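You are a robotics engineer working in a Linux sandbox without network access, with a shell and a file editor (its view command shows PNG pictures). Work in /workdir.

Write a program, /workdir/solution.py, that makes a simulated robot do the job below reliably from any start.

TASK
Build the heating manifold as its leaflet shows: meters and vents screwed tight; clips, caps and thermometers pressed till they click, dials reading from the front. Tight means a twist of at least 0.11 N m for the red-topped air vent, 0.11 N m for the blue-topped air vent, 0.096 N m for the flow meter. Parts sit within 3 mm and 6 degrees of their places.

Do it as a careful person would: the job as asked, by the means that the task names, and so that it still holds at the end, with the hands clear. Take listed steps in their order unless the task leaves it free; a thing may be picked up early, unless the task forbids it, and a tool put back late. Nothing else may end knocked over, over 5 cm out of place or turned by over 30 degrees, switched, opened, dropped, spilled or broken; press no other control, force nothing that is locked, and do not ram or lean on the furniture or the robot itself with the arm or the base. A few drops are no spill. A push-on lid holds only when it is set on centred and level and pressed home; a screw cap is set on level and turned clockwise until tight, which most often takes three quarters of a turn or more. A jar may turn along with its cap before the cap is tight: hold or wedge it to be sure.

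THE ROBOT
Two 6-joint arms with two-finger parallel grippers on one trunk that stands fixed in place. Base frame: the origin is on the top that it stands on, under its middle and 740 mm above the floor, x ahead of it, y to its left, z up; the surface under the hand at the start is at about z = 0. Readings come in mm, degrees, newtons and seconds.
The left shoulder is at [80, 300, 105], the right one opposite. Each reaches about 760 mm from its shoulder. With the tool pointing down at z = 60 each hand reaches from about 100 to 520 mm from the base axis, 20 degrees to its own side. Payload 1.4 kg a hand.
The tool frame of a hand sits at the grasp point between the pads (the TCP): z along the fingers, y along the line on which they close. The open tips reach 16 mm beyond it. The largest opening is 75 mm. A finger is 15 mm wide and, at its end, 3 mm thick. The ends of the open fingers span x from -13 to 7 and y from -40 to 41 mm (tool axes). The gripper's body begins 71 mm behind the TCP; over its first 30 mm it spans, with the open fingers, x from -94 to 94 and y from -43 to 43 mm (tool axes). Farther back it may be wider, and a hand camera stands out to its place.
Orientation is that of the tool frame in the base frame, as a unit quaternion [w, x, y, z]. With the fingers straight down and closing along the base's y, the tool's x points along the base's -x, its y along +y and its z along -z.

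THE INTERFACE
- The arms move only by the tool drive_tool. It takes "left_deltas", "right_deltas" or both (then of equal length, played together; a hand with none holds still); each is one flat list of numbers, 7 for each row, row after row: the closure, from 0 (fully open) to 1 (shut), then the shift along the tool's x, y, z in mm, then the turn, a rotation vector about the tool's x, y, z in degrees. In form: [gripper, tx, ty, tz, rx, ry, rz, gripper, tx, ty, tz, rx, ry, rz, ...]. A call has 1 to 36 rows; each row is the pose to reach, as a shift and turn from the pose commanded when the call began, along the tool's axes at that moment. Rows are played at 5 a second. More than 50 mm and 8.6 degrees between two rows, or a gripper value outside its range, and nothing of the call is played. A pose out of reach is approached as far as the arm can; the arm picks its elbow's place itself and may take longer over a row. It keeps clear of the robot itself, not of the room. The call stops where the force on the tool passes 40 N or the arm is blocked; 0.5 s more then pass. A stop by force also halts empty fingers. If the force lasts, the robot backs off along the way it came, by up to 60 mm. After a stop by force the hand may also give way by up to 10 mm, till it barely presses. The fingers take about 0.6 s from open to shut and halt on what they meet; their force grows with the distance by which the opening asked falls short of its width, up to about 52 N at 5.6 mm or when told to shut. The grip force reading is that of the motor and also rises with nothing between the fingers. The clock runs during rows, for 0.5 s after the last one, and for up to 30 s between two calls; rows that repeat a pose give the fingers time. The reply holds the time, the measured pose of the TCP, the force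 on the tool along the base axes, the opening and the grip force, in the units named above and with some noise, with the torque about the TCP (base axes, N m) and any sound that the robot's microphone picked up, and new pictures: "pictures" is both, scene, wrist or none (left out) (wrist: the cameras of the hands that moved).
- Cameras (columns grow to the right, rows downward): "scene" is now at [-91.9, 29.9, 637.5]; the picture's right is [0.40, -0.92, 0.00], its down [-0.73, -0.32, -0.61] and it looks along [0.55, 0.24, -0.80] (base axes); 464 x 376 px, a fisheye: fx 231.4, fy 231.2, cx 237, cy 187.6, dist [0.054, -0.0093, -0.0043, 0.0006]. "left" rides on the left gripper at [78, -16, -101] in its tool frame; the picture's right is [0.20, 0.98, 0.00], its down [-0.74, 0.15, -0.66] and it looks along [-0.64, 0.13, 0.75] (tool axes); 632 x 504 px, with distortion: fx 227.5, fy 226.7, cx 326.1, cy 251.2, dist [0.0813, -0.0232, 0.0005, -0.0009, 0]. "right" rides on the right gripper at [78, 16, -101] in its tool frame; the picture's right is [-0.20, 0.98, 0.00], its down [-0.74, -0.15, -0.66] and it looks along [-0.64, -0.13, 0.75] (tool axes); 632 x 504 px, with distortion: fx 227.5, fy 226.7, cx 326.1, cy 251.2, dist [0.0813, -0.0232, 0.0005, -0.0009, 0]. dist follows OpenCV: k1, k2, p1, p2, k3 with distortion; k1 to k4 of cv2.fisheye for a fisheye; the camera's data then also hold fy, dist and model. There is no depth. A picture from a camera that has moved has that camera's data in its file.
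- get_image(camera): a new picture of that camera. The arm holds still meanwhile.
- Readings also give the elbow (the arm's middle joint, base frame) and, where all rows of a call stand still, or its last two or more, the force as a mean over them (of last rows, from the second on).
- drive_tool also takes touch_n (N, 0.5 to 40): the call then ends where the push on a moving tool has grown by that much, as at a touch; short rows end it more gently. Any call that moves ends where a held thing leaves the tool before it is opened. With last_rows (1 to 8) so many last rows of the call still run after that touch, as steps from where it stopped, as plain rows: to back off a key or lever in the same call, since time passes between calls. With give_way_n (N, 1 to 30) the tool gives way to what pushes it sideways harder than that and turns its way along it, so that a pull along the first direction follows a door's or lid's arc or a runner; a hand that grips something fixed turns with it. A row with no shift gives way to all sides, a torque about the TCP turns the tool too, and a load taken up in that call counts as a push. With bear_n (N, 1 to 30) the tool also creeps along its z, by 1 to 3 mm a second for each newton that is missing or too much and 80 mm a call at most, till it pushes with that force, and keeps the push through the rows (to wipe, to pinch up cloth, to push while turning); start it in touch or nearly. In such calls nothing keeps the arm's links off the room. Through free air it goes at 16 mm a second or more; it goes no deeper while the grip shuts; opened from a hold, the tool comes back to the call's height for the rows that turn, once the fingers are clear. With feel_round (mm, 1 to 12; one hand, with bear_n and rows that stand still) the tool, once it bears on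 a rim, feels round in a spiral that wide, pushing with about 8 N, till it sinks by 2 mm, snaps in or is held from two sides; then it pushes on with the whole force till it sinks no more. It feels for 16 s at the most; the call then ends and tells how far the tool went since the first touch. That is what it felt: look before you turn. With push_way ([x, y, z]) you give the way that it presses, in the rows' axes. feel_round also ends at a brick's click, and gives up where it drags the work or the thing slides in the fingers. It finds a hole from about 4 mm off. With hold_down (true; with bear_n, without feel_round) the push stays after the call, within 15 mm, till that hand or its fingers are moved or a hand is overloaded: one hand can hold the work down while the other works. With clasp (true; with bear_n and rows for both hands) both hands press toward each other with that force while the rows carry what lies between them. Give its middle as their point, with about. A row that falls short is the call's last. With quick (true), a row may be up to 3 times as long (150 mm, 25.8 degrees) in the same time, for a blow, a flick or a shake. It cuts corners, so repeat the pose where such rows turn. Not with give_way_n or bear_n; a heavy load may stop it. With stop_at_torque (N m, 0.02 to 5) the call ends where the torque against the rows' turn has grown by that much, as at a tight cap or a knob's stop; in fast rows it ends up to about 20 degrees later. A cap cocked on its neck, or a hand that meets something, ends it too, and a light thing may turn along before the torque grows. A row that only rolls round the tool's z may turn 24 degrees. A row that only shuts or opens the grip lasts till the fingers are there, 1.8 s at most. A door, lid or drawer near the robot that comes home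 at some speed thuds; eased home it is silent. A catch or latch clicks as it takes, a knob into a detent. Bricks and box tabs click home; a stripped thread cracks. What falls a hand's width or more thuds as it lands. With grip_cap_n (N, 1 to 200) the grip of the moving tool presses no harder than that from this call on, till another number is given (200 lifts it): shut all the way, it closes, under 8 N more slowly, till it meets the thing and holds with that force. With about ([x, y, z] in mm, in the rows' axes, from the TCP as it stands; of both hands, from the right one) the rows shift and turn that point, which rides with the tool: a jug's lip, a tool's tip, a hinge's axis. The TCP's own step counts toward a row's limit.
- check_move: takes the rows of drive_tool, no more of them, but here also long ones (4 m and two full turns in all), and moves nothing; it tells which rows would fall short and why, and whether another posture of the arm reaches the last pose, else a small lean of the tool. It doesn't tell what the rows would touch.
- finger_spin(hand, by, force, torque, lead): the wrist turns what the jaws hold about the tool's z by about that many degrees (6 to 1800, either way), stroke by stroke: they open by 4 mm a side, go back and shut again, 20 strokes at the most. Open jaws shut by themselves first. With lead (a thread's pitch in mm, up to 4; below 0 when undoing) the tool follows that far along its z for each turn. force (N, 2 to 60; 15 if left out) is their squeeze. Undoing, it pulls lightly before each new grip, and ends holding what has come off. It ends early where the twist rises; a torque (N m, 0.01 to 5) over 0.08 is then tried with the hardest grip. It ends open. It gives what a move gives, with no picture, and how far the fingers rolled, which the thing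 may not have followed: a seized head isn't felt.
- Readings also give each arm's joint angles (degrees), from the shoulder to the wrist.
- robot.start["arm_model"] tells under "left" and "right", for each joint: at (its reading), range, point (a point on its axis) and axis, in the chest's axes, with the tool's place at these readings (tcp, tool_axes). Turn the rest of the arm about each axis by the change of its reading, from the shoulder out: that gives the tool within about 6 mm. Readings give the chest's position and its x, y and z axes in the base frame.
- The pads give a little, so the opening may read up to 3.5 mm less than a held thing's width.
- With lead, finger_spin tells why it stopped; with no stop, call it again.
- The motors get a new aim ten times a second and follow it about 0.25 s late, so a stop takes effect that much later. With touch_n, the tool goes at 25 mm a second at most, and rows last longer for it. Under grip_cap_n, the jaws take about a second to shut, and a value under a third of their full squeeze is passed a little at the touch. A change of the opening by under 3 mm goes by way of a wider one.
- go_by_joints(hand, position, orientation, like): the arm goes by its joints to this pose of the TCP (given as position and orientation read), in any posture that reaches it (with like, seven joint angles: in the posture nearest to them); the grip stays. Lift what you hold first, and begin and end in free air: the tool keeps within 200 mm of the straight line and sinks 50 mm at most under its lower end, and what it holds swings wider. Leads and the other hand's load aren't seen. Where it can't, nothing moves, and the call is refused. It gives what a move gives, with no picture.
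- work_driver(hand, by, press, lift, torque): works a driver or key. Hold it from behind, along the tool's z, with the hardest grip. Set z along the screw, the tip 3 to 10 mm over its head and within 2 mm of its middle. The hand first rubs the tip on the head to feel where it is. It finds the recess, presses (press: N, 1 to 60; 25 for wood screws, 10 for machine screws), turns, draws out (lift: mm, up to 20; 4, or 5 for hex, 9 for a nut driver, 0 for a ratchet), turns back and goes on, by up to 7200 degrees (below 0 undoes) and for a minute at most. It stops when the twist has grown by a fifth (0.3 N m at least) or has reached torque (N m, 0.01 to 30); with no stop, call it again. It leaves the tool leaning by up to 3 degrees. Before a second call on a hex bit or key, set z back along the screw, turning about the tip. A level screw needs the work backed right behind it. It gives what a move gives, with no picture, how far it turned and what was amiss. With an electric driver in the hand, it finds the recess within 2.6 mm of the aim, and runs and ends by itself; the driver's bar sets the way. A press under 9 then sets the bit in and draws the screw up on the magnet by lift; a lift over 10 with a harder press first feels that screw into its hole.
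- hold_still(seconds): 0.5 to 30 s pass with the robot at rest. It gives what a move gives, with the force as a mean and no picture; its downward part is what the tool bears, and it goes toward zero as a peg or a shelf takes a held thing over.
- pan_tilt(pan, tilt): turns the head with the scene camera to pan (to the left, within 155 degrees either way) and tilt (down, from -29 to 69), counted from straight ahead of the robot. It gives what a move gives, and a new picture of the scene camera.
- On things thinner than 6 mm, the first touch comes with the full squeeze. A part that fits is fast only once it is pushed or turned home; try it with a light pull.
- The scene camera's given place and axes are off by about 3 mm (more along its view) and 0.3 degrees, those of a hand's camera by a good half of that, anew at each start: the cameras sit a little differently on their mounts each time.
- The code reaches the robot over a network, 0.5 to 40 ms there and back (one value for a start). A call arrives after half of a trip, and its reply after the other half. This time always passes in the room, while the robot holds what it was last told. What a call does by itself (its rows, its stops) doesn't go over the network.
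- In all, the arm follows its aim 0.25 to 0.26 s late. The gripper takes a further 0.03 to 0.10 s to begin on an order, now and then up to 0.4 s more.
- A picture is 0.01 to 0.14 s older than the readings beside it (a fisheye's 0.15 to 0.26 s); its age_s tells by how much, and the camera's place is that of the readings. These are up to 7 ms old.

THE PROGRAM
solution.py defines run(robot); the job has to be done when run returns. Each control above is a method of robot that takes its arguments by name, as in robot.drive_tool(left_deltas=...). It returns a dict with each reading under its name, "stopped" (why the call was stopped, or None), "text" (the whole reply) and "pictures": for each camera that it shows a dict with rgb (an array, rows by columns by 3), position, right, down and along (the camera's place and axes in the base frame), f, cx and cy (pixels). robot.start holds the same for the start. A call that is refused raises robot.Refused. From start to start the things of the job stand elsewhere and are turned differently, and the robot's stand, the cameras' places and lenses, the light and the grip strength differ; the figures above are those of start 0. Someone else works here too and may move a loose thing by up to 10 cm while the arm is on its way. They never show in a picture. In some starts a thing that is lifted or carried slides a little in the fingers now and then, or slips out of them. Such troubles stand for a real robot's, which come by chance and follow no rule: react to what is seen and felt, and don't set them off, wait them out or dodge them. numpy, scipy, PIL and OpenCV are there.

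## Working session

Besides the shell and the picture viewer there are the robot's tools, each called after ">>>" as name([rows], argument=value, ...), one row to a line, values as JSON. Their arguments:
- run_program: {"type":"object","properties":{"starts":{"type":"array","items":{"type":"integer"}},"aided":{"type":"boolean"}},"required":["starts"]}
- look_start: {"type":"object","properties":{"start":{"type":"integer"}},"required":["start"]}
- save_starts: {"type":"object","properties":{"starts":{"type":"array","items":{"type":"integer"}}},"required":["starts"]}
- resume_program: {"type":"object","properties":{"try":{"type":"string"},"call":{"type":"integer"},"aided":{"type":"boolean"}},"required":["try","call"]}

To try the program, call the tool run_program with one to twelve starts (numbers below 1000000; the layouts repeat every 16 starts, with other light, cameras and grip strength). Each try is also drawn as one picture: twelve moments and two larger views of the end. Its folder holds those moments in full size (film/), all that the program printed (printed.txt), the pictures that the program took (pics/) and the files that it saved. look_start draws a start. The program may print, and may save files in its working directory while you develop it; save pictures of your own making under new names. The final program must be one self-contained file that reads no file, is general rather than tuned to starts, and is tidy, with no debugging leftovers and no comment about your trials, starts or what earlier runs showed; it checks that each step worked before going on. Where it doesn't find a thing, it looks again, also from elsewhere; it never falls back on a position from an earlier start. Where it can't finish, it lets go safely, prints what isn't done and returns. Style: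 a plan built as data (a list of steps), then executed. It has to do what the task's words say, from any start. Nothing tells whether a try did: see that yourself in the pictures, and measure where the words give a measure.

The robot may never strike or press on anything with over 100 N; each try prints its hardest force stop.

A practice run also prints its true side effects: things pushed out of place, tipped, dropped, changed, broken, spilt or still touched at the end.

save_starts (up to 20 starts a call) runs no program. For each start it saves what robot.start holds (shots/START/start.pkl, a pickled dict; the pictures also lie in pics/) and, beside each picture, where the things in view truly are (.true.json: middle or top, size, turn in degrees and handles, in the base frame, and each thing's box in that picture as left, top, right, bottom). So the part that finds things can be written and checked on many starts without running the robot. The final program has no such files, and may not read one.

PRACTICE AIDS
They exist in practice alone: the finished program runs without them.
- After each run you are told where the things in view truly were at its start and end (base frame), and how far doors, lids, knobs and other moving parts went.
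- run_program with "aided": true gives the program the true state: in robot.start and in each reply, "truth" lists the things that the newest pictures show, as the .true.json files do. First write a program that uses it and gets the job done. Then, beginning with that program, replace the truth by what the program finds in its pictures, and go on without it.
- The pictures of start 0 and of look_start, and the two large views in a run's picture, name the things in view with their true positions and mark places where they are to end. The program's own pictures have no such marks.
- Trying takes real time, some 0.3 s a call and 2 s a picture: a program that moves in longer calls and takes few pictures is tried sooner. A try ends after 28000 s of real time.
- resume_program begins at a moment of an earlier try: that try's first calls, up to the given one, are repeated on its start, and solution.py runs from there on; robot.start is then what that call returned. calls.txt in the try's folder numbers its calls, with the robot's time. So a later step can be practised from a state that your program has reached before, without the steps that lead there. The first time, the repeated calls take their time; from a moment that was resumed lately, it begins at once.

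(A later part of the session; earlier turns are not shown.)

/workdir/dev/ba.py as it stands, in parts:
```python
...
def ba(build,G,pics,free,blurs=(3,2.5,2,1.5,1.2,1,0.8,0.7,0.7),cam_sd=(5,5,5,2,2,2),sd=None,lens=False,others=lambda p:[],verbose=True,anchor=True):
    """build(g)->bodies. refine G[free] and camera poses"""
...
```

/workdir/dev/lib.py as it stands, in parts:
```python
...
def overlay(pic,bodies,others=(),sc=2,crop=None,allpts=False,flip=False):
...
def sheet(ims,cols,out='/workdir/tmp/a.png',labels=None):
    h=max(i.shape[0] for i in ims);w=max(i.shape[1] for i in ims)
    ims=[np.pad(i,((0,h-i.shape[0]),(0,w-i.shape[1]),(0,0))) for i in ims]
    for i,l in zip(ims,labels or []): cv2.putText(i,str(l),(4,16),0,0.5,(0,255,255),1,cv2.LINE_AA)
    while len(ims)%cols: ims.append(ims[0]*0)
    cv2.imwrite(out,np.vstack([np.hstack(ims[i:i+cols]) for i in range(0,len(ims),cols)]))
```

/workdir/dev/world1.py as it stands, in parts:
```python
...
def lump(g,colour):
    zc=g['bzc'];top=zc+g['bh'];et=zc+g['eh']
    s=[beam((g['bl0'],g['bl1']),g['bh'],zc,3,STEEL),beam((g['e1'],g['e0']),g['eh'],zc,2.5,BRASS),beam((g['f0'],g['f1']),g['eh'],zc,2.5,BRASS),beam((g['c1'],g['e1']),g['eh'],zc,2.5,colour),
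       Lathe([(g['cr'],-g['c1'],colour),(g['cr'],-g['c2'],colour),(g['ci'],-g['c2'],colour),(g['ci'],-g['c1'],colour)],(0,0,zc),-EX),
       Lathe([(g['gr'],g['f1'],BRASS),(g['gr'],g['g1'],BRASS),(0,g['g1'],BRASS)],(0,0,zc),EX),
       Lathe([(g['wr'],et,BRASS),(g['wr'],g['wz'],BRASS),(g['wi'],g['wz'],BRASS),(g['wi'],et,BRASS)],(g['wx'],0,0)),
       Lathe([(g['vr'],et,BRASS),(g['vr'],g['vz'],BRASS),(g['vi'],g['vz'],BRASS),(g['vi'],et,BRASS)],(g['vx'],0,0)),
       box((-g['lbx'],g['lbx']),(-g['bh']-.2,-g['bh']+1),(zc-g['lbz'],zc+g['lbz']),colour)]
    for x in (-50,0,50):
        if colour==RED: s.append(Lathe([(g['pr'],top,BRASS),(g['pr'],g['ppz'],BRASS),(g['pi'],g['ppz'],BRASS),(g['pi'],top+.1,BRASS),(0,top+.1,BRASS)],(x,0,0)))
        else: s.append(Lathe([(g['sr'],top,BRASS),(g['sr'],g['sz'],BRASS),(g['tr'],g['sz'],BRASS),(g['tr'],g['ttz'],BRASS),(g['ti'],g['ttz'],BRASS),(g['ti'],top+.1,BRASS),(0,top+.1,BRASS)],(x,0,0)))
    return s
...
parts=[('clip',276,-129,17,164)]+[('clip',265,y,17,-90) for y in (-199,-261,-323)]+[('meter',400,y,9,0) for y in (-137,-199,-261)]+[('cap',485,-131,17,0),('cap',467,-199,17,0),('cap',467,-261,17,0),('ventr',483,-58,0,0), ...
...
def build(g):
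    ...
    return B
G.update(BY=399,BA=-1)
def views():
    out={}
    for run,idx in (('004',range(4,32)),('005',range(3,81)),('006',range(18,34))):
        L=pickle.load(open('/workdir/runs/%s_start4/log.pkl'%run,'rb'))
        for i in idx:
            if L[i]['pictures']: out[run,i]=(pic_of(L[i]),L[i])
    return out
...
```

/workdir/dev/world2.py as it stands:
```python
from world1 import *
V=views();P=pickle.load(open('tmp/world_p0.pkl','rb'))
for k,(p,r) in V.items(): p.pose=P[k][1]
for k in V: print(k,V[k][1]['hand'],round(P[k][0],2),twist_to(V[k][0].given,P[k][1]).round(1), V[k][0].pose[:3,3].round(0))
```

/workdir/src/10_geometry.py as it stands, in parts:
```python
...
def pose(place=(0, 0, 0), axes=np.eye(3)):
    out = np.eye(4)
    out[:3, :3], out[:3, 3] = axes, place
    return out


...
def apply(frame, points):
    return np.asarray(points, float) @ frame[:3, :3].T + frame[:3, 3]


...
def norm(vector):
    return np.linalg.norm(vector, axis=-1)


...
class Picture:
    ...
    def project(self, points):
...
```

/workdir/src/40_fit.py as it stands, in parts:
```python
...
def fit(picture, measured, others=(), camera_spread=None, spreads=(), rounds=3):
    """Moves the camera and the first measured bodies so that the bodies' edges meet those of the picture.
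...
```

```bash
cd /workdir && echo $PYTHONPATH; which python; export OMP_NUM_THREADS=1 OPENBLAS_NUM_THREADS=1 && python dev/world2.py
```

```text
/bin/python
('004', 4) left 0.42 [-6.2  4.4 -2.7  3.  -2.  -3.2] [264. 428. 247.]
('004', 5) left 0.38 [-3.7  2.7 -0.6  3.2 -1.2 -3. ] [220. 426. 231.]
('004', 6) left 0.4 [-5.2  3.3 -2.9  3.  -2.2 -3.3] [329. 427. 226.]
('004', 7) left 0.39 [-1.4  3.5  1.5  2.7  0.4 -2.7] [380. 422. 217.]
('004', 8) left 0.41 [-2.   1.3  0.1  2.4 -2.8 -3. ] [286. 483. 220.]
('004', 9) left 0.3 [11.3 -0.1  7.2  1.7 -0.  -3.3] [339. 516. 227.]
('004', 10) left 0.29 [ 9.8 -2.2  7.8  2.5 -0.9 -3.4] [267. 494. 228.]
('004', 11) left 0.29 [ 5.5 -3.7  4.1  2.4 -1.  -2.8] [412. 490. 225.]
('004', 12) left 0.32 [-1.9  2.9 -1.6  2.7  0.7 -3.5] [304. 387. 220.]
('004', 13) left 0.33 [-4.1 -0.1 -0.9  2.7  0.9 -3.2] [362. 372. 221.]
('004', 14) left 0.31 [ 2.2  0.6  0.6  2.8  2.3 -2.2] [290. 373. 225.]
('004', 15) left 0.35 [-9.8 -1.4 -6.7  3.3 -1.  -3. ] [434. 373. 217.]
('004', 16) left 0.41 [-4.7 -4.5 -0.1  3.3 -0.  -2.6] [300. 242. 213.]
('004', 17) left 0.42 [-6.1  2.5 -2.1  3.1 -2.6 -2.8] [245. 317. 210.]
('004', 18) left 0.43 [-5.   2.1 -1.9  3.  -2.4 -2.9] [316. 308. 211.]
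('004', 19) left 0.38 [-13.5   3.3   7.3   4.2  -1.3  -1.6] [125. 368. 178.]
('004', 20) left 0.56 [-8.1  2.5 -7.3  0.9 -3.8 -2.8] [264. 148. 234.]
('004', 21) left 0.63 [-6.6  2.1 -5.6  0.5 -3.4 -2.6] [257.  79. 260.]
('004', 22) left 0.58 [-6.6  2.1 -5.8  0.2 -3.4 -2.8] [245.  74. 216.]
('004', 23) left 0.61 [-7.6  1.3 -6.   0.5 -3.4 -2.9] [309.  72. 215.]
('004', 24) left 0.53 [-8.   0.8 -7.   0.8 -3.9 -3. ] [214. 142. 165.]
('004', 25) left 0.55 [-6.2  0.3 -6.4  1.2 -3.1 -3. ] [315. 145. 167.]
('004', 26) left 0.52 [-0.8  0.2 -4.9  0.3 -3.4 -2.7] [283. 204. 157.]
('004', 27) left 0.42 [ 0.4 -5.5 -1.2 -0.6 -3.6 -2.6] [285. 201. 170.]
('004', 28) left 0.44 [-0.3 -6.  -0.3 -0.2 -3.6 -2.8] [363. 201. 174.]
('004', 29) left 0.55 [-0.6 -4.7 -1.4 -0.8 -3.5 -2.6] [318. 136. 239.]
('004', 30) left 0.49 [ -1.5 -10.3   2.6  -1.1  -3.2  -2.8] [376. 100. 205.]
('004', 31) left 0.57 [ -6.3 -14.4   6.7  -1.   -3.3  -2.9] [403.  75. 209.]
('005', 3) right 0.68 [ 4.1 -1.4  4.1  2.9 -0.5 -2.5] [ 231. -319.  243.]
('005', 4) right 0.53 [ 2.   1.7  2.9  1.9  0.7 -2.7] [ 221. -237.  243.]
('005', 5) right 0.5 [ 0.3  1.1  2.   1.8  0.7 -2.5] [ 210. -216.  205.]
('005', 6) right 0.38 [-2.4 -0.4 -0.4  1.7  1.4 -2.6] [ 243. -268.  200.]
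('005', 7) right 0.38 [-5.9 -4.6 -3.5  1.7  1.3 -2.6] [ 285. -283.  197.]
('005', 8) right 0.5 [ 4.4 -3.4  6.5  2.2  0.6 -2.1] [ 242. -129.  207.]
('005', 9) right 0.52 [ 4.6 -0.4  3.9  1.4  1.3 -2.5] [ 217. -110.  204.]
('005', 10) right 0.56 [ 3.4  1.5  3.9  1.8  1.  -2.6] [ 325. -206.  205.]
('005', 11) right 0.38 [-2.4 -2.4 -1.8  2.1  1.3 -2.8] [ 363. -276.  198.]
('005', 12) right 0.58 [ 6.3 -4.1  6.9  2.1  0.8 -2.3] [378. -90. 206.]
('005', 13) right 0.57 [ 5.7 -0.2  5.7  2.3  1.8 -2.3] [ 388. -204.  201.]
('005', 14) right 0.52 [ 0.3 -1.6 -1.4  2.1  1.3 -2.1] [ 391. -137.  185.]
('005', 15) right 0.52 [ 5.9 -5.1  6.3  1.8  1.  -1.9] [449.  -4. 199.]
('005', 16) right 0.3 [-2.4 -5.6 -9.5  2.1  2.2 -1.6] [ 480. -157.  175.]
('005', 17) right 0.53 [-2.5 -2.4  1.4  2.1  1.3 -0.6] [ 284. -171.  149.]
('005', 18) right 0.56 [-3.1 -2.   1.   2.   1.4 -0.6] [ 185. -211.  138.]
('005', 19) right 0.37 [-4.4 -0.9 -1.3  1.   1.6 -2.6] [ 188. -253.  198.]
('005', 20) right 0.31 [-7.  -6.4 -5.7  2.4  1.6 -2.6] [ 153. -282.  200.]
('005', 21) right 0.4 [ 1.8  1.3  2.9  1.4  0.8 -2.6] [ 131. -133.  204.]
('005', 22) right 0.37 [-1.6 -1.4 -3.2  0.3  1.7 -2.6] [138. -64. 196.]
('005', 23) right 0.31 [-1.6 -2.5 -3.3  0.3  1.6 -2.5] [139. -64. 160.]
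('005', 24) right 0.24 [ 0.8 -1.5 -0.8 -0.5  2.1 -2.4] [142. -61. 128.]
('005', 25) right 0.47 [-1.8 -8.6 -8.1  0.   1.9 -2.5] [232. -71. 117.]
('005', 26) right 0.43 [ 3.1 -8.5  0.6  0.7  2.  -1.1] [104. -16. 116.]
('005', 27) right 0.38 [-1.2 -1.4 -3.3  0.3  1.8 -2.7] [140. -64. 197.]
('005', 28) right 0.52 [ 4.  -6.   2.5  1.   1.9 -1.2] [309.  43. 215.]
('005', 29) right 0.5 [ -0.8  -7.7 -11.3   0.8   2.5  -1.5] [394.  29. 209.]
('005', 30) right 0.58 [ 1.4 -2.4  4.6  1.5  1.9 -0.8] [310. -22. 234.]
('005', 31) right 0.56 [ 5.9 -3.8  2.3  0.6  2.  -1.8] [237.  63. 211.]
('005', 32) right 0.47 [-1.7 -5.1 -8.7  0.8  2.6 -1.4] [403. -45. 250.]
('005', 33) right 0.49 [-1.9 -2.  -4.8  1.1  2.1 -1.7] [352. -56. 194.]
('005', 34) right 0.52 [ 4.1 -7.4 -1.4  0.8  2.5 -0.6] [264.  80. 211.]
('005', 35) right 0.45 [-2.2 -4.8 -6.6  0.9  2.5 -1.9] [405. -72. 193.]
('005', 36) right 0.5 [ 3.9 -2.1 -1.4 -0.   2.  -1.4] [189. 109. 233.]
('005', 37) right 0.41 [-2.5 -2.  -5.9  0.9  2.  -2.4] [313. -97. 232.]
('005', 38) right 0.39 [-1.5  0.3 -1.6  0.9  1.7 -2.2] [270. -74. 208.]
('005', 39) right 0.49 [ 9.2 -1.7 -2.4 -0.4  2.2 -1.7] [223. 177. 229.]
('005', 40) right 0.49 [ 1.8 -4.5 -4.4  0.6  2.6 -0.4] [235. 112. 166.]
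('005', 41) right 0.51 [-1.  -2.2 -1.5  1.5  1.9 -1. ] [321.  -1. 202.]
('005', 42) right 0.53 [-0.9 -8.5 -9.6  0.4  2.5 -1.8] [387.  32. 214.]
('005', 43) right 0.44 [  2.3  -7.6 -12.    1.1   2.6  -0.5] [413.  73. 162.]
('005', 44) right 0.53 [  0.1  -5.1 -13.2   0.4   2.5  -1. ] [286.  82. 217.]
('005', 45) right 0.48 [ 2.  -4.6 -6.3  1.3  2.7  0. ] [307.  88. 142.]
('005', 46) right 0.48 [ 7.7 -2.4 -1.2 -0.1  2.4 -1.6] [203. 152. 244.]
('005', 47) right 0.56 [ 5.8 -3.4  1.8  0.6  2.2 -1.1] [321.  91. 271.]
('005', 48) right 0.49 [-1.7  0.8 -3.4  0.8  1.9 -1.9] [239. -20. 235.]
('005', 49) right 0.62 [ 4.2  0.8  3.5  1.1  2.  -1.7] [316.  11. 201.]
('005', 50) right 0.5 [ 2.  -3.  -0.3  1.1  2.  -1.6] [301.  30. 191.]
('005', 51) right 0.47 [-0.2 -2.4 -4.7  1.8  2.2 -0.8] [349. -55. 190.]
('005', 52) right 0.47 [  3.4  -5.4 -11.6   0.6   3.   -1. ] [320.  73. 182.]
('005', 53) right 0.38 [-3.2 -1.  -5.9  0.4  1.8 -2.3] [230. -41. 203.]
('005', 55) left 0.56 [-2.  -7.1  6.2 -0.4 -4.2 -2.1] [446.  97. 249.]
('005', 56) left 0.43 [-3.2 -1.1 -4.9  0.5 -3.1 -3. ] [268. 273. 254.]
('005', 57) left 0.48 [-11.7  -6.   -3.8   1.7  -2.7  -2.7] [377.  23. 215.]
('005', 58) left 0.41 [-9.6 -4.8 -6.6  3.2 -2.4 -1.7] [348. 156. 250.]
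('005', 59) left 0.63 [-6.9  0.4 -4.7  0.8 -3.6 -2.1] [296.  39. 187.]
('005', 60) left 0.46 [-5.3 -0.1 -2.7  2.2 -2.7 -3. ] [244. 209. 237.]
('005', 61) left 0.67 [-3.6 -0.3 -4.8  0.1 -3.7 -2.1] [257.  41. 247.]
('005', 62) left 0.5 [-1.2 -4.2  2.2  0.7 -4.  -2.3] [385. 228. 207.]
('005', 63) left 0.45 [-2.5 -6.   0.7 -0.6 -2.4 -2.5] [336. 184. 286.]
('005', 64) left 0.55 [-8.3 -0.1 -5.5  0.1 -3.4 -3.1] [203.  61. 203.]
('005', 65) left 0.54 [-9.9 -0.5 -4.9  1.9 -3.7 -1.8] [296.  81. 230.]
('005', 66) left 0.63 [-4.4 -0.5 -6.1 -0.6 -3.7 -2.3] [194.  30. 252.]
('005', 67) left 0.61 [-2.5 -0.7 -4.4  0.1 -3.7 -2.6] [295. 120. 237.]
('005', 68) left 0.5 [-10.    3.5  -7.    0.6  -3.9  -2.9] [200. 119. 220.]
('005', 69) left 0.47 [-5.7  2.  -5.6  1.5 -3.7 -1.9] [171. 245. 211.]
('005', 70) left 0.4 [-9.1 -1.1 -6.2  2.4 -2.2 -2.6] [321. 167. 206.]
('005', 71) left 0.6 [-3.9  1.9 -3.2  1.4 -3.4 -1.8] [311. 219. 189.]
('005', 72) left 0.61 [-1.2  0.9 -0.5  1.4 -3.8 -1.9] [294. 272. 219.]
('005', 73) left 0.57 [-1.3 -6.7  2.1 -1.  -3.5 -2.5] [332. 168. 240.]
('005', 74) left 0.49 [-5.6 -3.4 -1.2  2.7 -1.3 -1.8] [287. 137. 159.]
('005', 75) left 0.48 [-10.9  -4.3  -5.1   1.7  -2.9  -2.4] [359.  21. 267.]
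('005', 76) left 0.58 [-8.6  2.2 -6.   1.  -3.4 -2.6] [321.  89. 251.]
('005', 77) left 0.6 [-1.  -8.8  3.9 -1.1 -3.5 -2.5] [392.  73. 225.]
('005', 78) left 0.45 [-11.6  -3.1  -4.8   1.9  -3.4  -2.4] [270.  91. 217.]
('005', 79) left 0.51 [-7.3 -0.6 -4.8  1.7 -3.  -2.2] [313.  92. 184.]
('005', 80) left 0.48 [-0.9  0.2 -4.6  0.5 -3.2 -2.9] [280. 249. 262.]
('006', 18) right 0.64 [-0.7 -2.2  5.7  2.6  2.7  0.7] [ 340. -208.  134.]
('006', 19) right 0.53 [-5.3 -5.5  0.5  1.8  1.5  0.8] [ 278. -183.  133.]
('006', 20) right 0.49 [ 0.3 -8.   3.   1.9  3.1  0.9] [ 365. -130.  127.]
('006', 21) right 0.49 [-5.3 -6.6 -4.2  1.3  1.4  0.7] [ 195. -144.  120.]
('006', 22) right 0.52 [-3.3 -7.1 -4.7  0.9  2.1  0.2] [ 168. -101.  119.]
('006', 23) right 0.54 [-4.2 -4.1 -1.   1.2  1.8  0.9] [ 141. -227.  122.]
('006', 25) left 0.32 [-3.1 -2.4  1.7  2.6 -0.5 -0.4] [315. 258. 158.]
('006', 26) left 0.31 [-2.5  1.   5.3  4.3  0.9 -1.4] [315. 322. 162.]
('006', 27) left 0.33 [-3.7 -3.6  0.1  2.5 -0.8 -1.1] [290. 249. 155.]
('006', 28) left 0.37 [ 0.2 -0.2  5.9  5.1  0.6  0.8] [212. 391. 161.]
('006', 29) left 0.61 [-0.4  2.4 -0.6  1.5 -4.2 -0. ] [251. 222. 124.]
('006', 30) left 0.58 [-0.5 -0.3  0.6  0.3 -4.6  0.2] [251. 143. 124.]
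('006', 31) left 0.58 [-6.7  0.4 -1.2  1.8 -3.9 -0.5] [244. 176. 114.]
('006', 32) left 0.6 [-1.8 -2.3 -1.  -0.8 -4.5 -0.2] [159. 127. 125.]
('006', 33) left 0.7 [-4.2 -4.3  2.1  1.3 -3.5 -0. ] [348.  53. 137.]
```

```bash
cd /workdir && export OMP_NUM_THREADS=1 OPENBLAS_NUM_THREADS=1 && cat > dev/world2.py <<'EOF'
from world1 import *
V=views();P=pickle.load(open('tmp/world_p0.pkl','rb'))
for k,(p,r) in V.items(): p.pose=P[k][1]
keys=[('006',i) for i in (18,19,20,21,22,23,25,26,27,28,29,30,31,32,33)]+[('005',i) for i in (3,5,7,8,10,11,12,14,15,16,17,18,19,23,25,33,35)]+[('004',i) for i in (4,5,6,8,9,10,11,12,13,14,15,16,17,18,26,28)]
pics=[V[k][0] for k in keys]
free=[k for k in G if k not in('ry','tz2','BX','BY','BA')]
print(len(free));t=time.time()
G=ba(build,G,pics,free,blurs=(3,2.5,2,1.5,1.2,1,.8));print(time.time()-t)
pickle.dump((G,{k:V[k][0].pose for k in V}),open('tmp/world2.pkl','wb'))
EOF
timeout 570 python dev/world2.py
```

```text
122
support 0.56 rms 0.45 px=94.90 px0=94.77 py=144.61 py0=145.34 pz=7.72 rx=48.02 ro=17.27 ri=17.21 rb=14.02 rc=1.95 rz=22.47 bx=77.61 by=84.93 bw=13.81 bz=19.42 padx=16.56 pady=8.63 padz=29.90 qx=12.05 qy0=107.79 qy1=137.80 lx0=-92.60 lx1=-79.40 ly=54.96 t0=16.76 t1=25.08 ty=11.75 tz=29.31 PX=335.99 PY=79.78 PA=-0.26 R0=225.13 R1=504.73 R2=-105.13 R3=-355.11 Rz=16.76 Rh=8.45 Rv=6.49 LX=358.87 LY=399.03 LA=-1.11 Lx=150.06 Ly=115.06 bh=16.58 bzc=34.60 bl0=-102.79 bl1=101.31 eh=15.81 e0=-103.00 e1=-135.96 f0=101.87 f1=133.87 c1=-138.26 cr=16.71 c2=-150.30 ci=9.20? wx=-116.33 wr=8.14 wi=3.66 wz=73.79 vx=118.75 vr=10.27 vi=6.77 vz=59.86 pr=10.71 pi=8.75 ppz=59.86 sr=13.81 sz=56.01 tr=11.02 ti=8.54 ttz=65.01 gr=12.63 g1=141.55 lbx=53.00 lbz=7.01 cw=8.89 cl=22.36 cin=17.81 cz=49.76 ctop=44.68 cch=3.24 capr=15.95 capz=25.12 capt=13.27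 m1=14.29 m2=27.40 mr=10.77 mt=6.53 mtz=54.71 mh=10.04 v0=5.96 v1=8.65 v2=14.62 v3=17.01 vR=13.54 v4=50.05 v5=12.69 v6=51.03 v7=4.22 vh=9.61 i0=7.47 i1=11.38 i2=11.25 ir=9.55 ih=9.30 i3=22.18 i4=3.86 i5=22.20 dr=19.82 d0=20.86 di=17.49 x7=485.04 y7=-131.28 x8=466.96 y8=-199.26 x9=466.95 y9=-261.31 x15=407.42 y15=320.08 x16=307.46 y16=322.00
201.56039333343506
```

```bash
cd /workdir && export OMP_NUM_THREADS=1 OPENBLAS_NUM_THREADS=1 && cat > dev/w3.py <<'EOF'
from world1 import *
V=views();G,P=pickle.load(open('tmp/world2.pkl','rb'));B=build(G)
ims=[]
for a in sys.argv[3:]:
    run,i,*c=a.split(':');k=(run,int(i));p=V[k][0];p.pose=P[k]
    crop=list(map(int,c[0].split(','))) if c else (0,0,632,260)
    ims+=[overlay(p,B,sc=int(sys.argv[2]),crop=crop,flip=True)]
sheet(ims,int(sys.argv[1]))
EOF
python dev/w3.py 1 2 006:25 006:27 004:11
```

```text
(no output)
```

View /workdir/tmp/a.png

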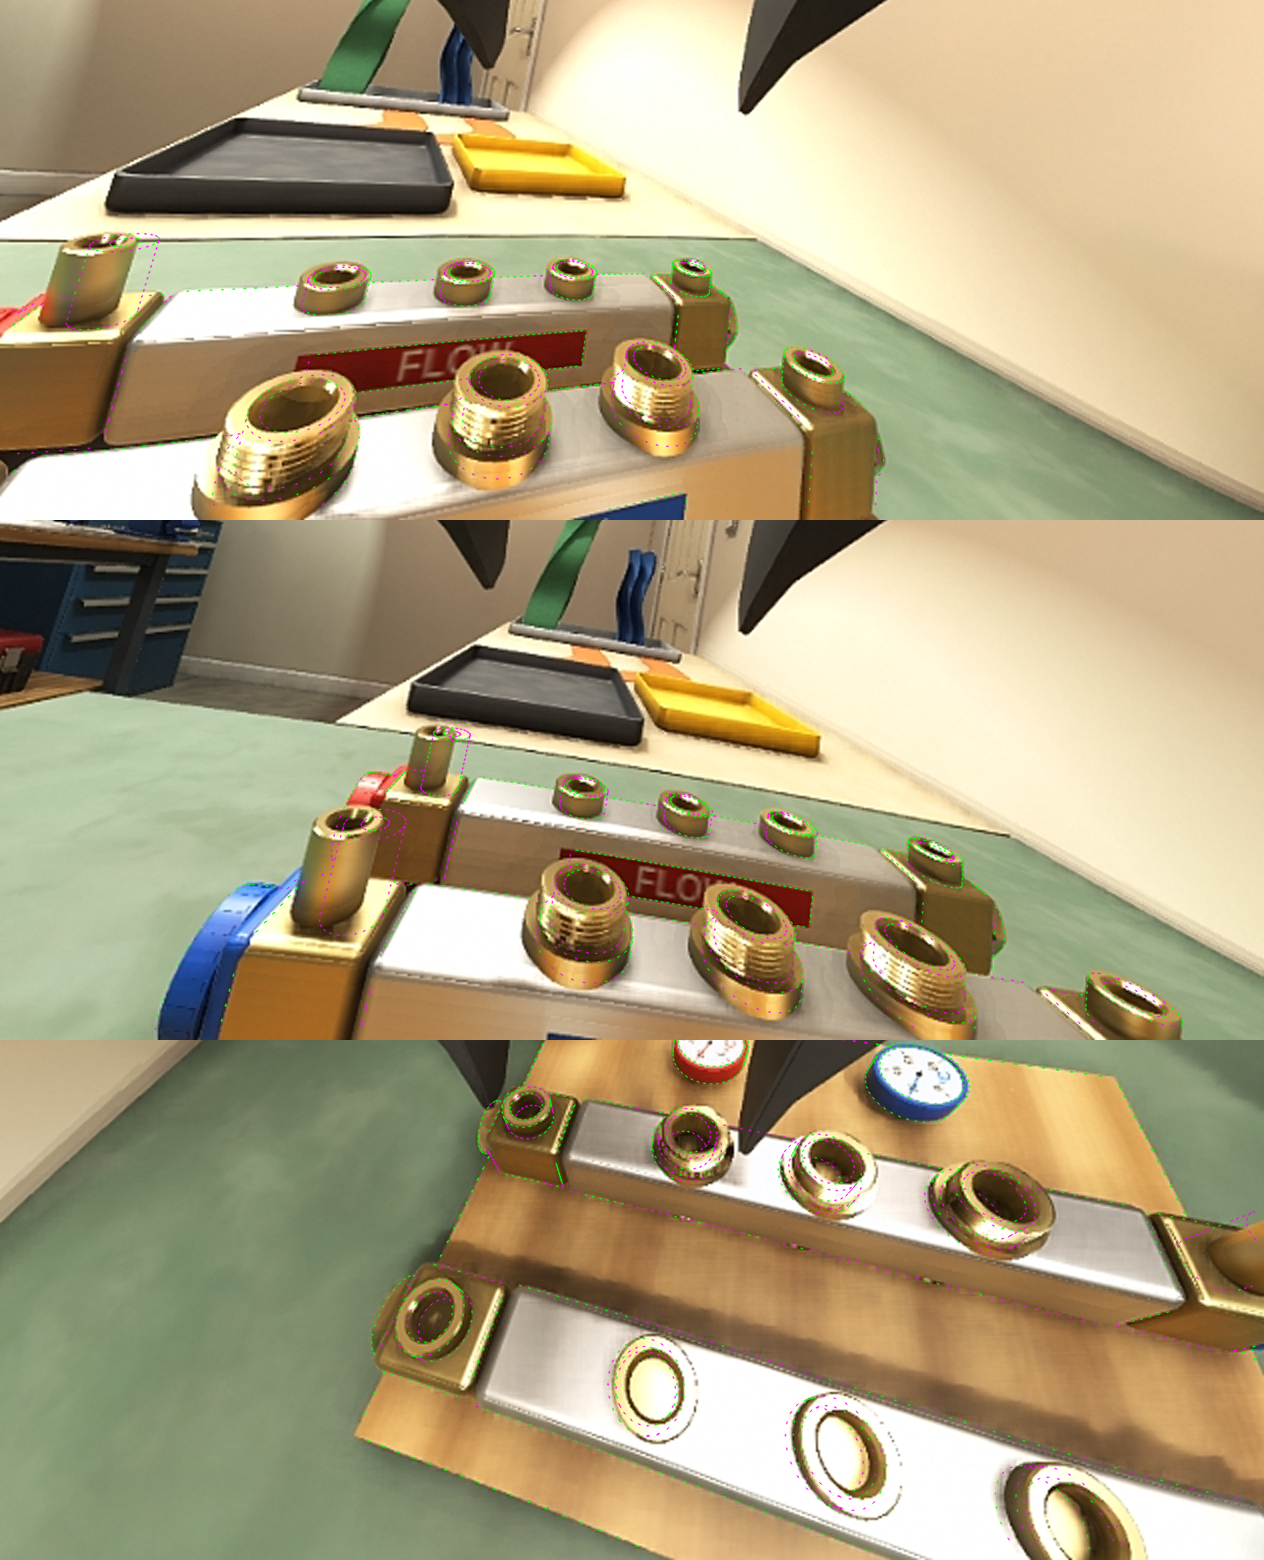

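```bash
cd /workdir && export OMP_NUM_THREADS=1 OPENBLAS_NUM_THREADS=1 && cat > dev/w4.py <<'EOF'
from world1 import *
V=views();G,P=pickle.load(open(sys.argv[1],'rb'));B=build(G)
ims=[];lab=[]
for bi in map(int,sys.argv[2:]):
    b=B[5+bi];c=b.pose[:3,3]+[0,0,25 if parts[bi][0] in('clip','meter','ventr','ventb') else 15];cand=[]
    for k,(p,r) in V.items():
        p.pose=P[k];px=p.project(c);d=norm(c-p.pose[:3,3])
        if (c-p.pose[:3,3])@p.pose[:3,2]>0.5*d and 40<px[0]<590 and 30<px[1]<225 and k[0]!='004' or (k[0]=='004' and 40<px[0]<590 and 30<px[1]<225 and bi>14): cand.append((d,k,px))
    cand.sort(key=lambda t:t[0])
    for d,k,px in cand[:3]:
        p=V[k][0];h=int(227*38/d)
        for bodies in ([],B):
            im=overlay(p,bodies,sc=6,crop=(px[0]-h,px[1]-h,px[0]+h,px[1]+h),flip=True);ims.append(cv2.resize(im,(260,260),interpolation=cv2.INTER_AREA));lab.append('%s %d'%(k[1],d))
sheet(ims,6,labels=lab)
EOF
python dev/w4.py tmp/world2.pkl 4 7 10 11 14 16
```

```text
(no output)
```

View /workdir/tmp/a.png

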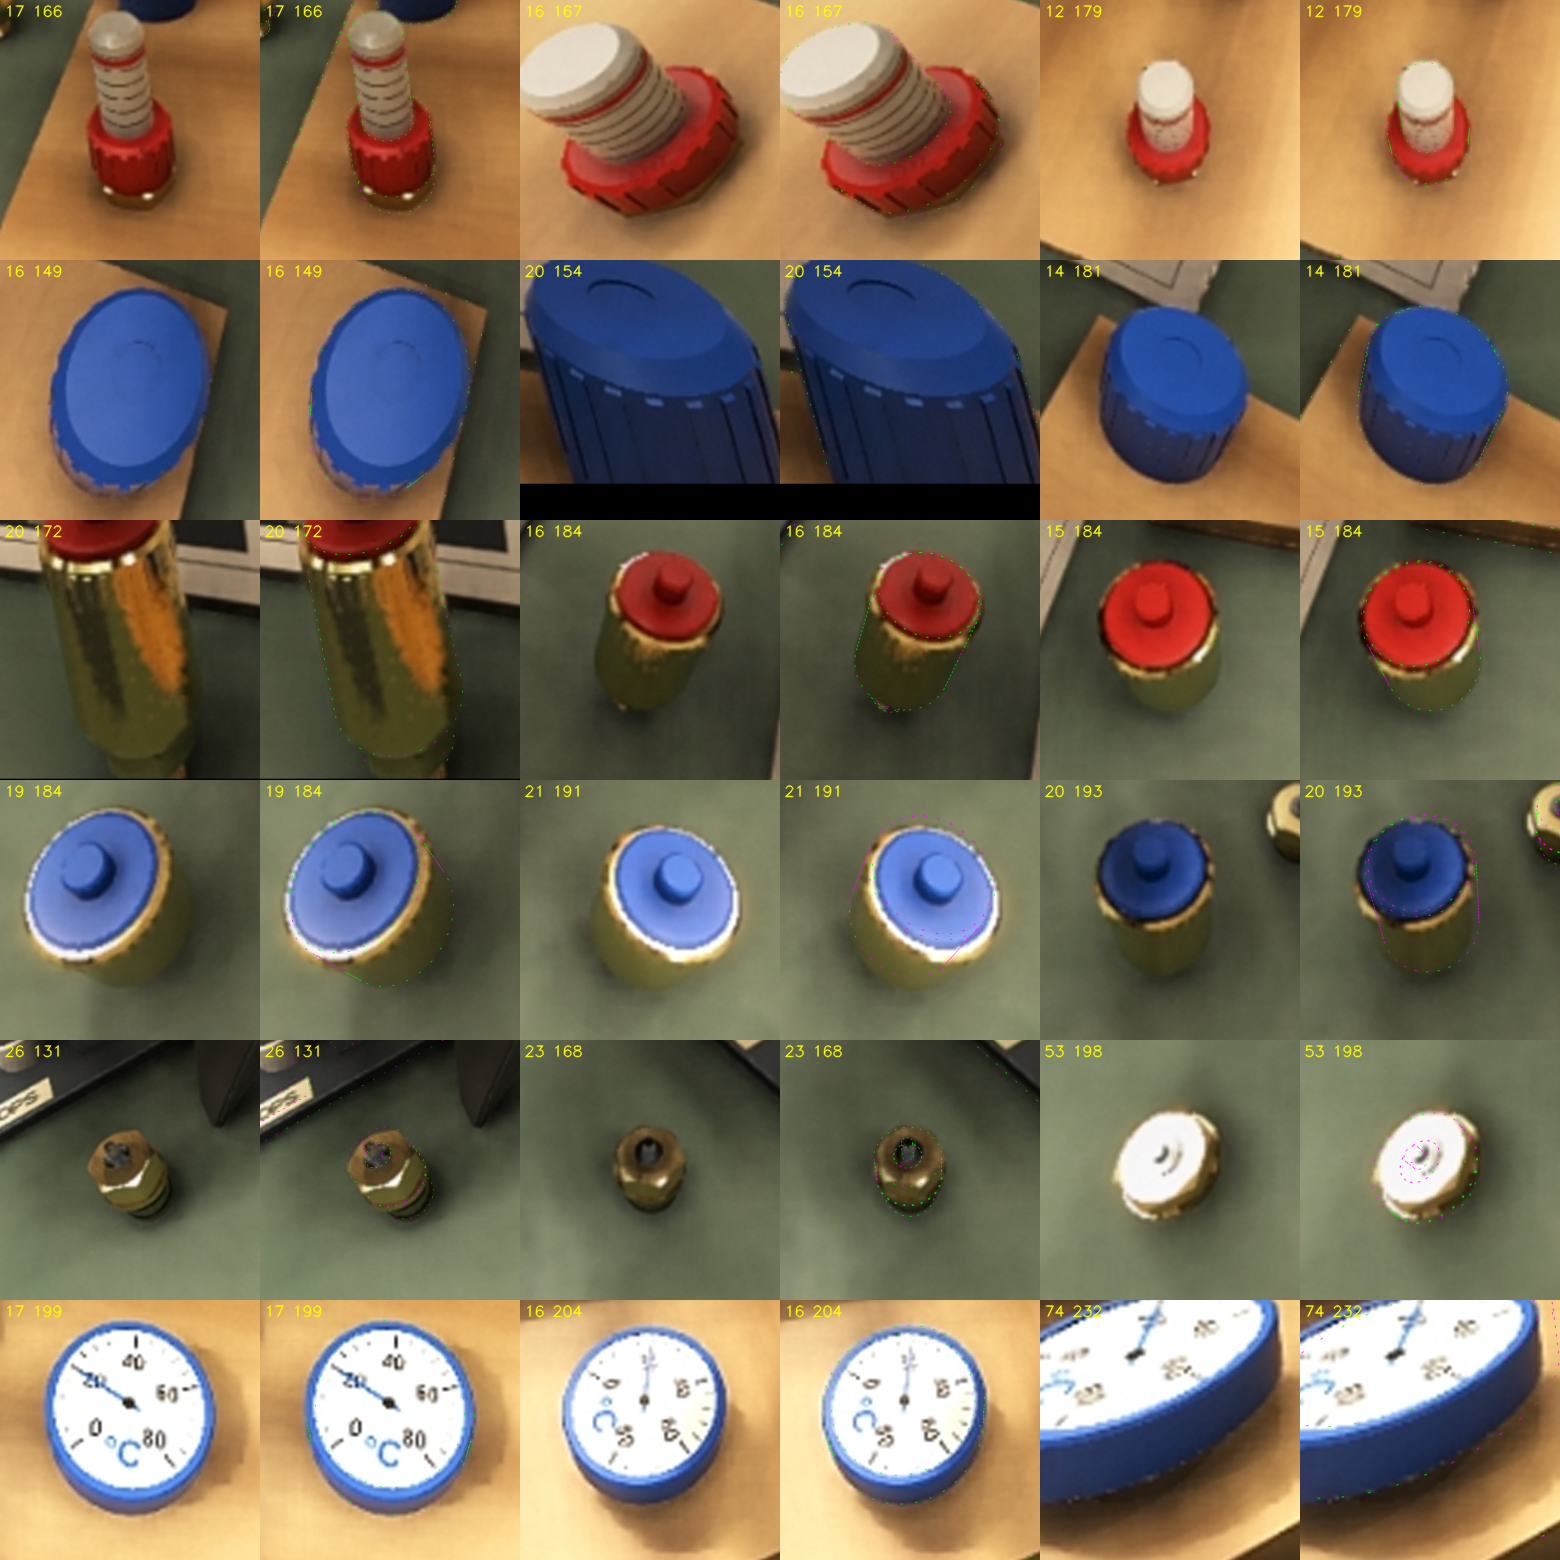

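```bash
cd /workdir && export OMP_NUM_THREADS=1 OPENBLAS_NUM_THREADS=1 && sed -i "s/zc,3,STEEL)/zc,g['bf'],STEEL)/; s/zc,2.5,BRASS)/zc,g['ef'],BRASS)/g; s/zc,2.5,colour)/zc,g['ef'],colour)/" dev/world1.py && sed -i "s/^G.update(BY=399,BA=-1)/G.update(BY=399,BA=-1,bf=3,ef=2.5)/" dev/world1.py && cat > dev/world3.py <<'EOF'
from world1 import *
V=views();G,P=pickle.load(open('tmp/world2.pkl','rb'))
for k,(p,r) in V.items(): p.pose=P[k]
G.update(bf=3,ef=2.5,wx=-120,vx=120,BX=360.3,LX=357,e0=-104,f0=104,bl0=-102,bl1=102,e1=-136,f1=136,c1=-139,c2=-151.5,g1=141.5,PX=335,PY=80,PA=0,x15=405.5,x16=305.5,bh=16,eh=16,bzc=35,wi=4.5)
B=build(G)
keys=[('006',i) for i in (25,26,27,28)]+[('004',i) for i in (4,5,6,7,8,9,10,11,12,13,14,15,16,17,18,26,27,28)]+[('005',i) for i in (56,60,62,69,71,72,80)]+[('006',i) for i in (29,30,31,32,33)]
pics=[V[k][0] for k in keys]
for p in pics: fit(p,B,camera_spread=np.diag([3,3,3,1,1,1]))
free='LX LY LA BX BY BA bf ef bh bzc bl0 bl1 eh e0 e1 f0 f1 c1 cr c2 wx wr wi wz vx vr vi vz pr pi ppz sr sz tr ti ttz gr g1 lbx lbz x15 y15 x16 y16 dr d0 di pz rz bz padz tz ri rb'.split()
G=ba(build,G,pics,free,blurs=(2.5,2,1.5,1.2,1,.8,.7))
B=build(G)
for k,(p,r) in V.items():
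    res=fit(p,B,camera_spread=np.diag([3,3,3,1,1,1]));res=fit(p,B,camera_spread=np.diag([3,3,3,1,1,1]))
    P[k]=p.pose;P['i',k]=res[1]
pickle.dump((G,P),open('tmp/world3.pkl','wb'))
EOF
time timeout 570 python dev/world3.py
```

```text
support 0.56 rms 0.43 LX=356.23 LY=399.29 LA=-0.82 BX=358.44 BY=399.26 BA=-0.78 bf=-1.09 ef=0.51 bh=15.51 bzc=33.50 bl0=-103.31 bl1=102.29 eh=16.51 e0=-103.36 e1=-135.41 f0=106.00 f1=136.27 c1=-140.65 cr=16.69 c2=-150.08 wx=-121.78 wr=7.58 wi=5.43 wz=73.77 vx=119.29 vr=10.32 vi=7.13 vz=60.28 pr=10.13 pi=9.84 ppz=60.94 sr=14.33 sz=55.89 tr=10.93 ti=10.23 ttz=65.57 gr=13.03 g1=142.85 lbx=52.51? lbz=7.00? x15=405.00 y15=320.55 x16=305.05 y16=322.00 dr=19.86 d0=20.95 di=17.51 pz=7.76 rz=22.47 bz=19.47 padz=30.09 tz=29.39 ri=17.30 rb=13.97
real	3m3.918s
user	2m56.828s
sys	0m6.353s
```

```bash
cd /workdir && export OMP_NUM_THREADS=1 OPENBLAS_NUM_THREADS=1 && cat > dev/w5.py <<'EOF'
from world1 import *
V=views();G,P=pickle.load(open('tmp/world3.pkl','rb'));B=build(G)
def rect(p,F,xs,ys,plane,sc=5):
    X,Y=np.meshgrid(np.arange(xs[0],xs[1],1/sc),np.arange(ys[1],ys[0],-1/sc))
    pts=plane(X,Y);px=p.project(apply(F,pts.reshape(-1,3))).reshape(X.shape+(2,)).astype(np.float32)
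    im=cv2.remap(p.rgb[:,:,::-1].copy(),px,None,cv2.INTER_CUBIC)
    for x in range(int(np.ceil(xs[0]/10))*10,xs[1],10):
        u=int((x-xs[0])*sc);cv2.line(im,(u,0),(u,im.shape[0] if x%50==0 or abs(x)==120 else 8),(255,0,255),1);cv2.putText(im,str(x),(u+2,16),0,.33,(0,255,255),1)
    for y in range(int(np.ceil(ys[0]/10))*10,ys[1],10):
        v=int((ys[1]-y)*sc);cv2.line(im,(0,v),(im.shape[1] if y==0 else 10,v),(255,0,255),1);cv2.putText(im,str(y),(12,v+4),0,.33,(0,255,255),1)
    return im
ims=[];lab=[]
for k,bi,z in ((('004',8),3,60),(('004',11),3,60),(('004',4),4,65.5),(('004',6),4,65.5),(('004',5),4,74)):
    p=V[k][0];p.pose=P[k]
    ims.append(rect(p,B[bi].pose,(-155,150),(-22,22),lambda X,Y:np.stack([X,Y,0*X+z],-1)));lab.append(k)
p=V['006',27][0];p.pose=P['006',27]
ims.append(rect(p,B[3].pose,(-155,150),(15,78),lambda X,Y:np.stack([X,0*X,Y],-1)));lab.append('side')
sheet(ims,1)
EOF
python dev/w5.py
```

```text
(no output)
```

View /workdir/tmp/a.png

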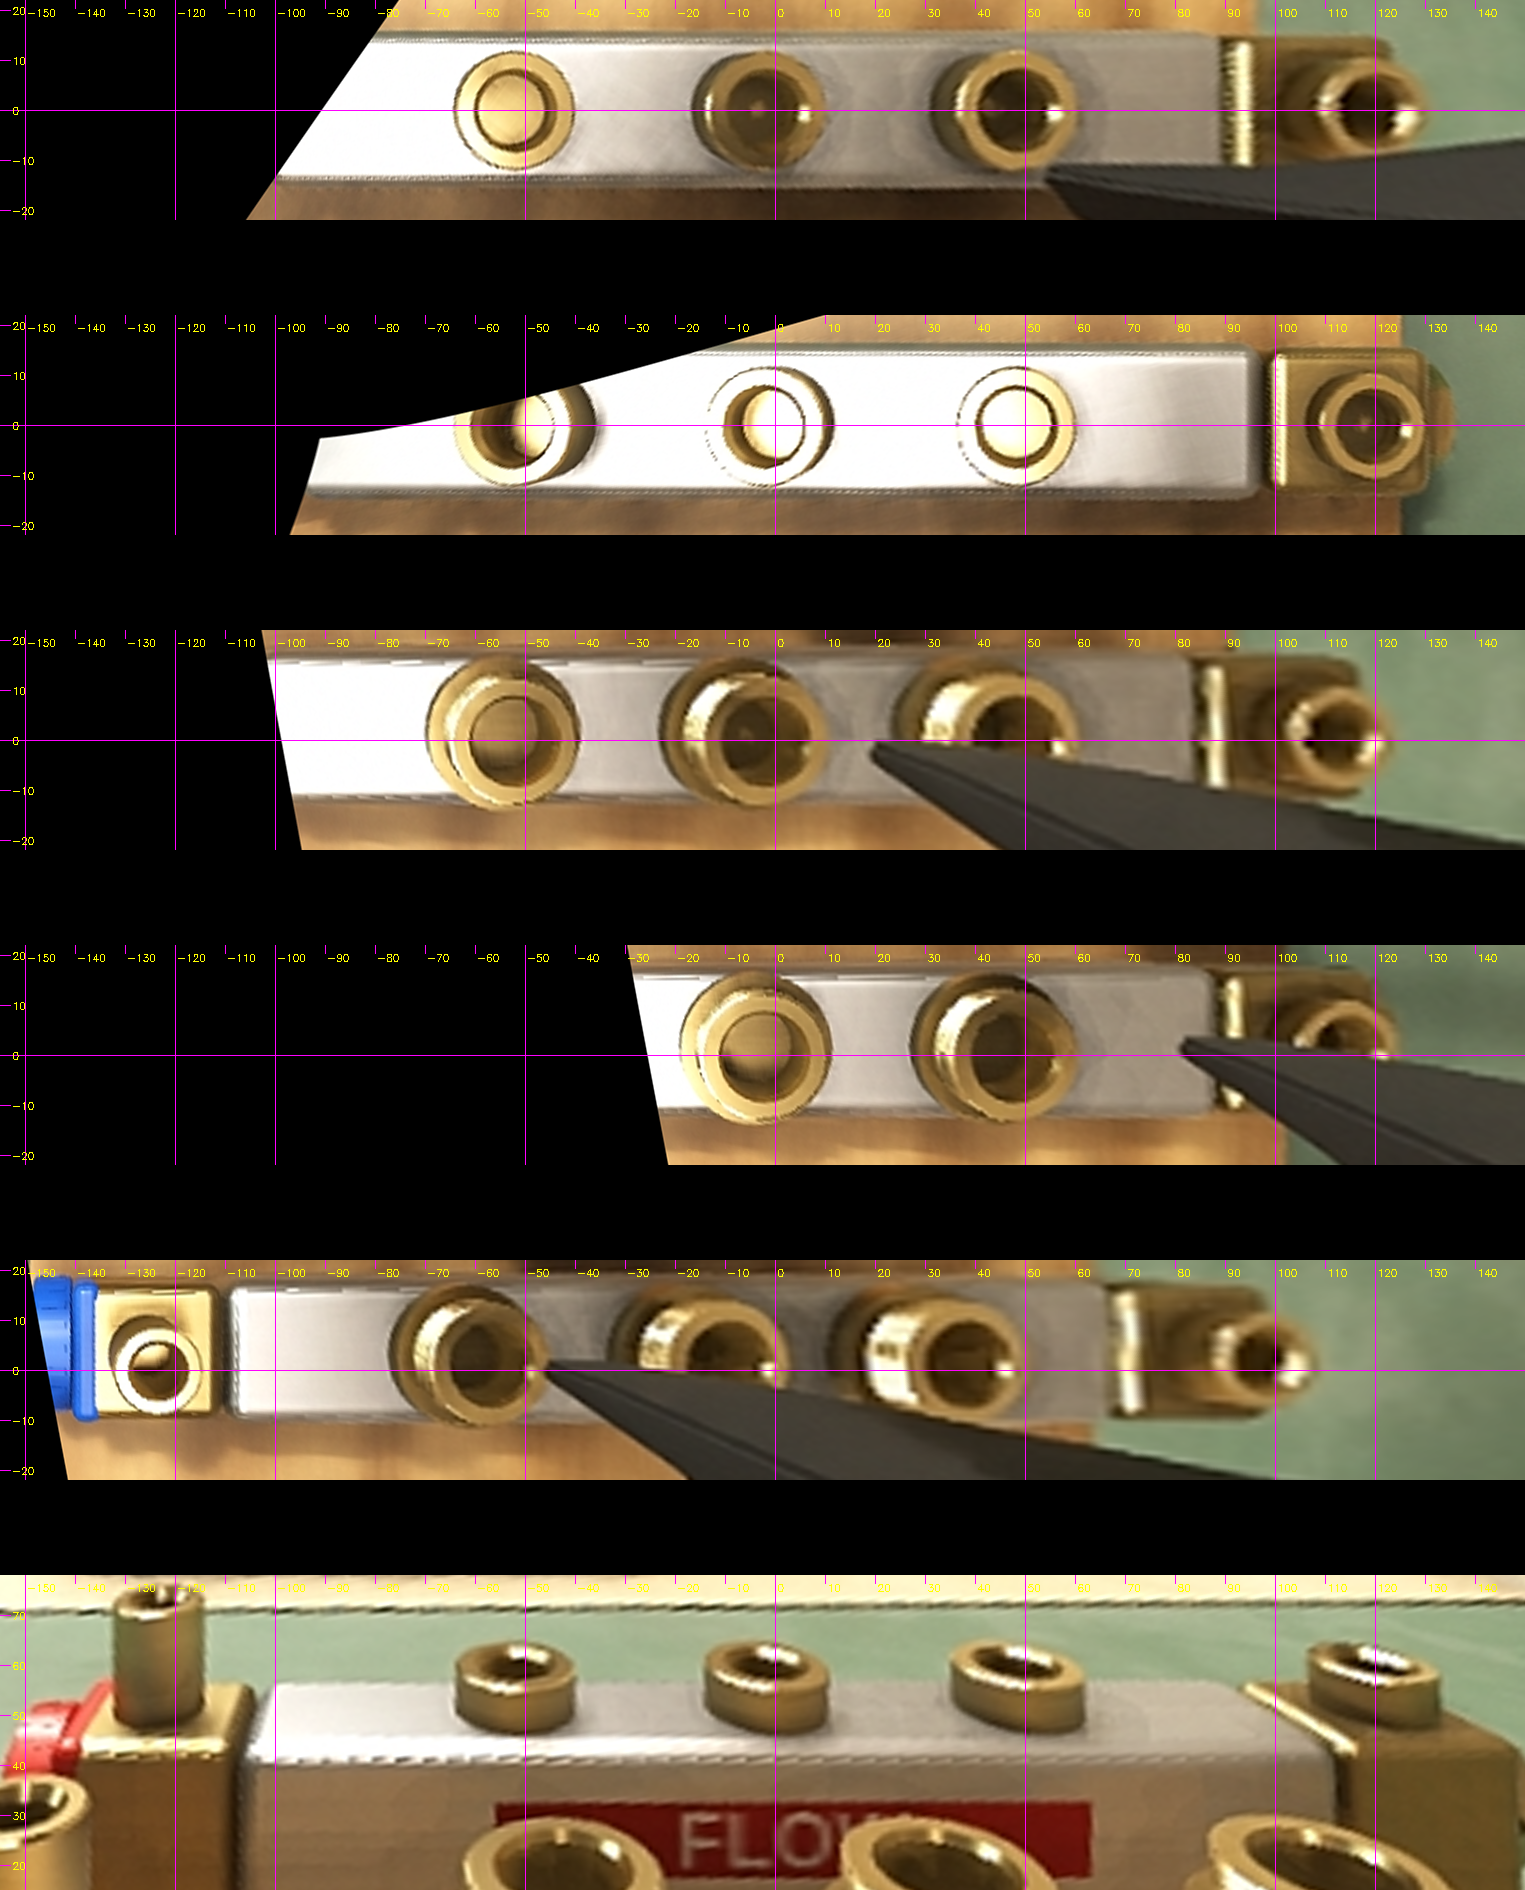

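```bash
cd /workdir && export OMP_NUM_THREADS=1 OPENBLAS_NUM_THREADS=1 && cat > dev/world4.py <<'EOF'
from world1 import *
V=views();G,P=pickle.load(open('tmp/world3.pkl','rb'))
for k,(p,r) in V.items(): p.pose=P[k]
G.update(bf=3,ef=2.5,wx=-121,vx=121,BX=356.3,e0=-105,f0=105,bl0=-104,bl1=104,e1=-137,f1=137,c1=-140,c2=-148,g1=145,bh=16,eh=16,bzc=34,wi=5.5,wr=8.5,vr=10.5,vi=6.5,vz=60,pr=12,pi=8.3,ppz=60,tr=12.5,ti=8.5,ttz=65.5,sr=15,lbx=55,gr=13)
B=build(G)
keys=[('006',i) for i in (25,26,27,28)]+[('004',i) for i in (4,5,6,7,8,9,10,11,12,13,14,15,16,17,18)]
pics=[V[k][0] for k in keys]
free='BX BY BA bf ef bh bzc bl0 bl1 eh e0 e1 f0 f1 c1 cr c2 wx wr wi wz vx vr vi vz pr pi ppz sr sz tr ti ttz gr g1 lbx lbz'.split()
sub=lambda g:(lambda B:B[2:5]+B[-2:])(build(g))
G=ba(sub,G,pics,free,blurs=(1.5,1.2,1,.8,.7,.7))
B=build(G)
for k,(p,r) in V.items():
    if r['hand']=='left':
        res=fit(p,B,camera_spread=np.diag([3,3,3,1,1,1]));P[k]=p.pose;P['i',k]=res[1]
pickle.dump((G,P),open('tmp/world4.pkl','wb'))
EOF
time timeout 570 python dev/world4.py
```

```text
support 0.62 rms 0.36 BX=356.19 BY=399.25 BA=-0.82 bf=5.21 ef=1.81 bh=16.96 bzc=34.99 bl0=-104.18 bl1=103.49 eh=15.75 e0=-106.13 e1=-136.37 f0=104.34 f1=136.41 c1=-138.59 cr=16.70 c2=-147.30 wx=-120.98 wr=8.62 wi=6.04 wz=74.04 vx=121.14 vr=10.30 vi=7.29 vz=60.65 pr=11.91 pi=8.25 ppz=60.86 sr=15.95 sz=57.17 tr=12.57 ti=9.05 ttz=66.00 gr=12.43 g1=144.50 lbx=55.07 lbz=7.03
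real	0m44.528s
user	0m42.121s
sys	0m2.040s
```

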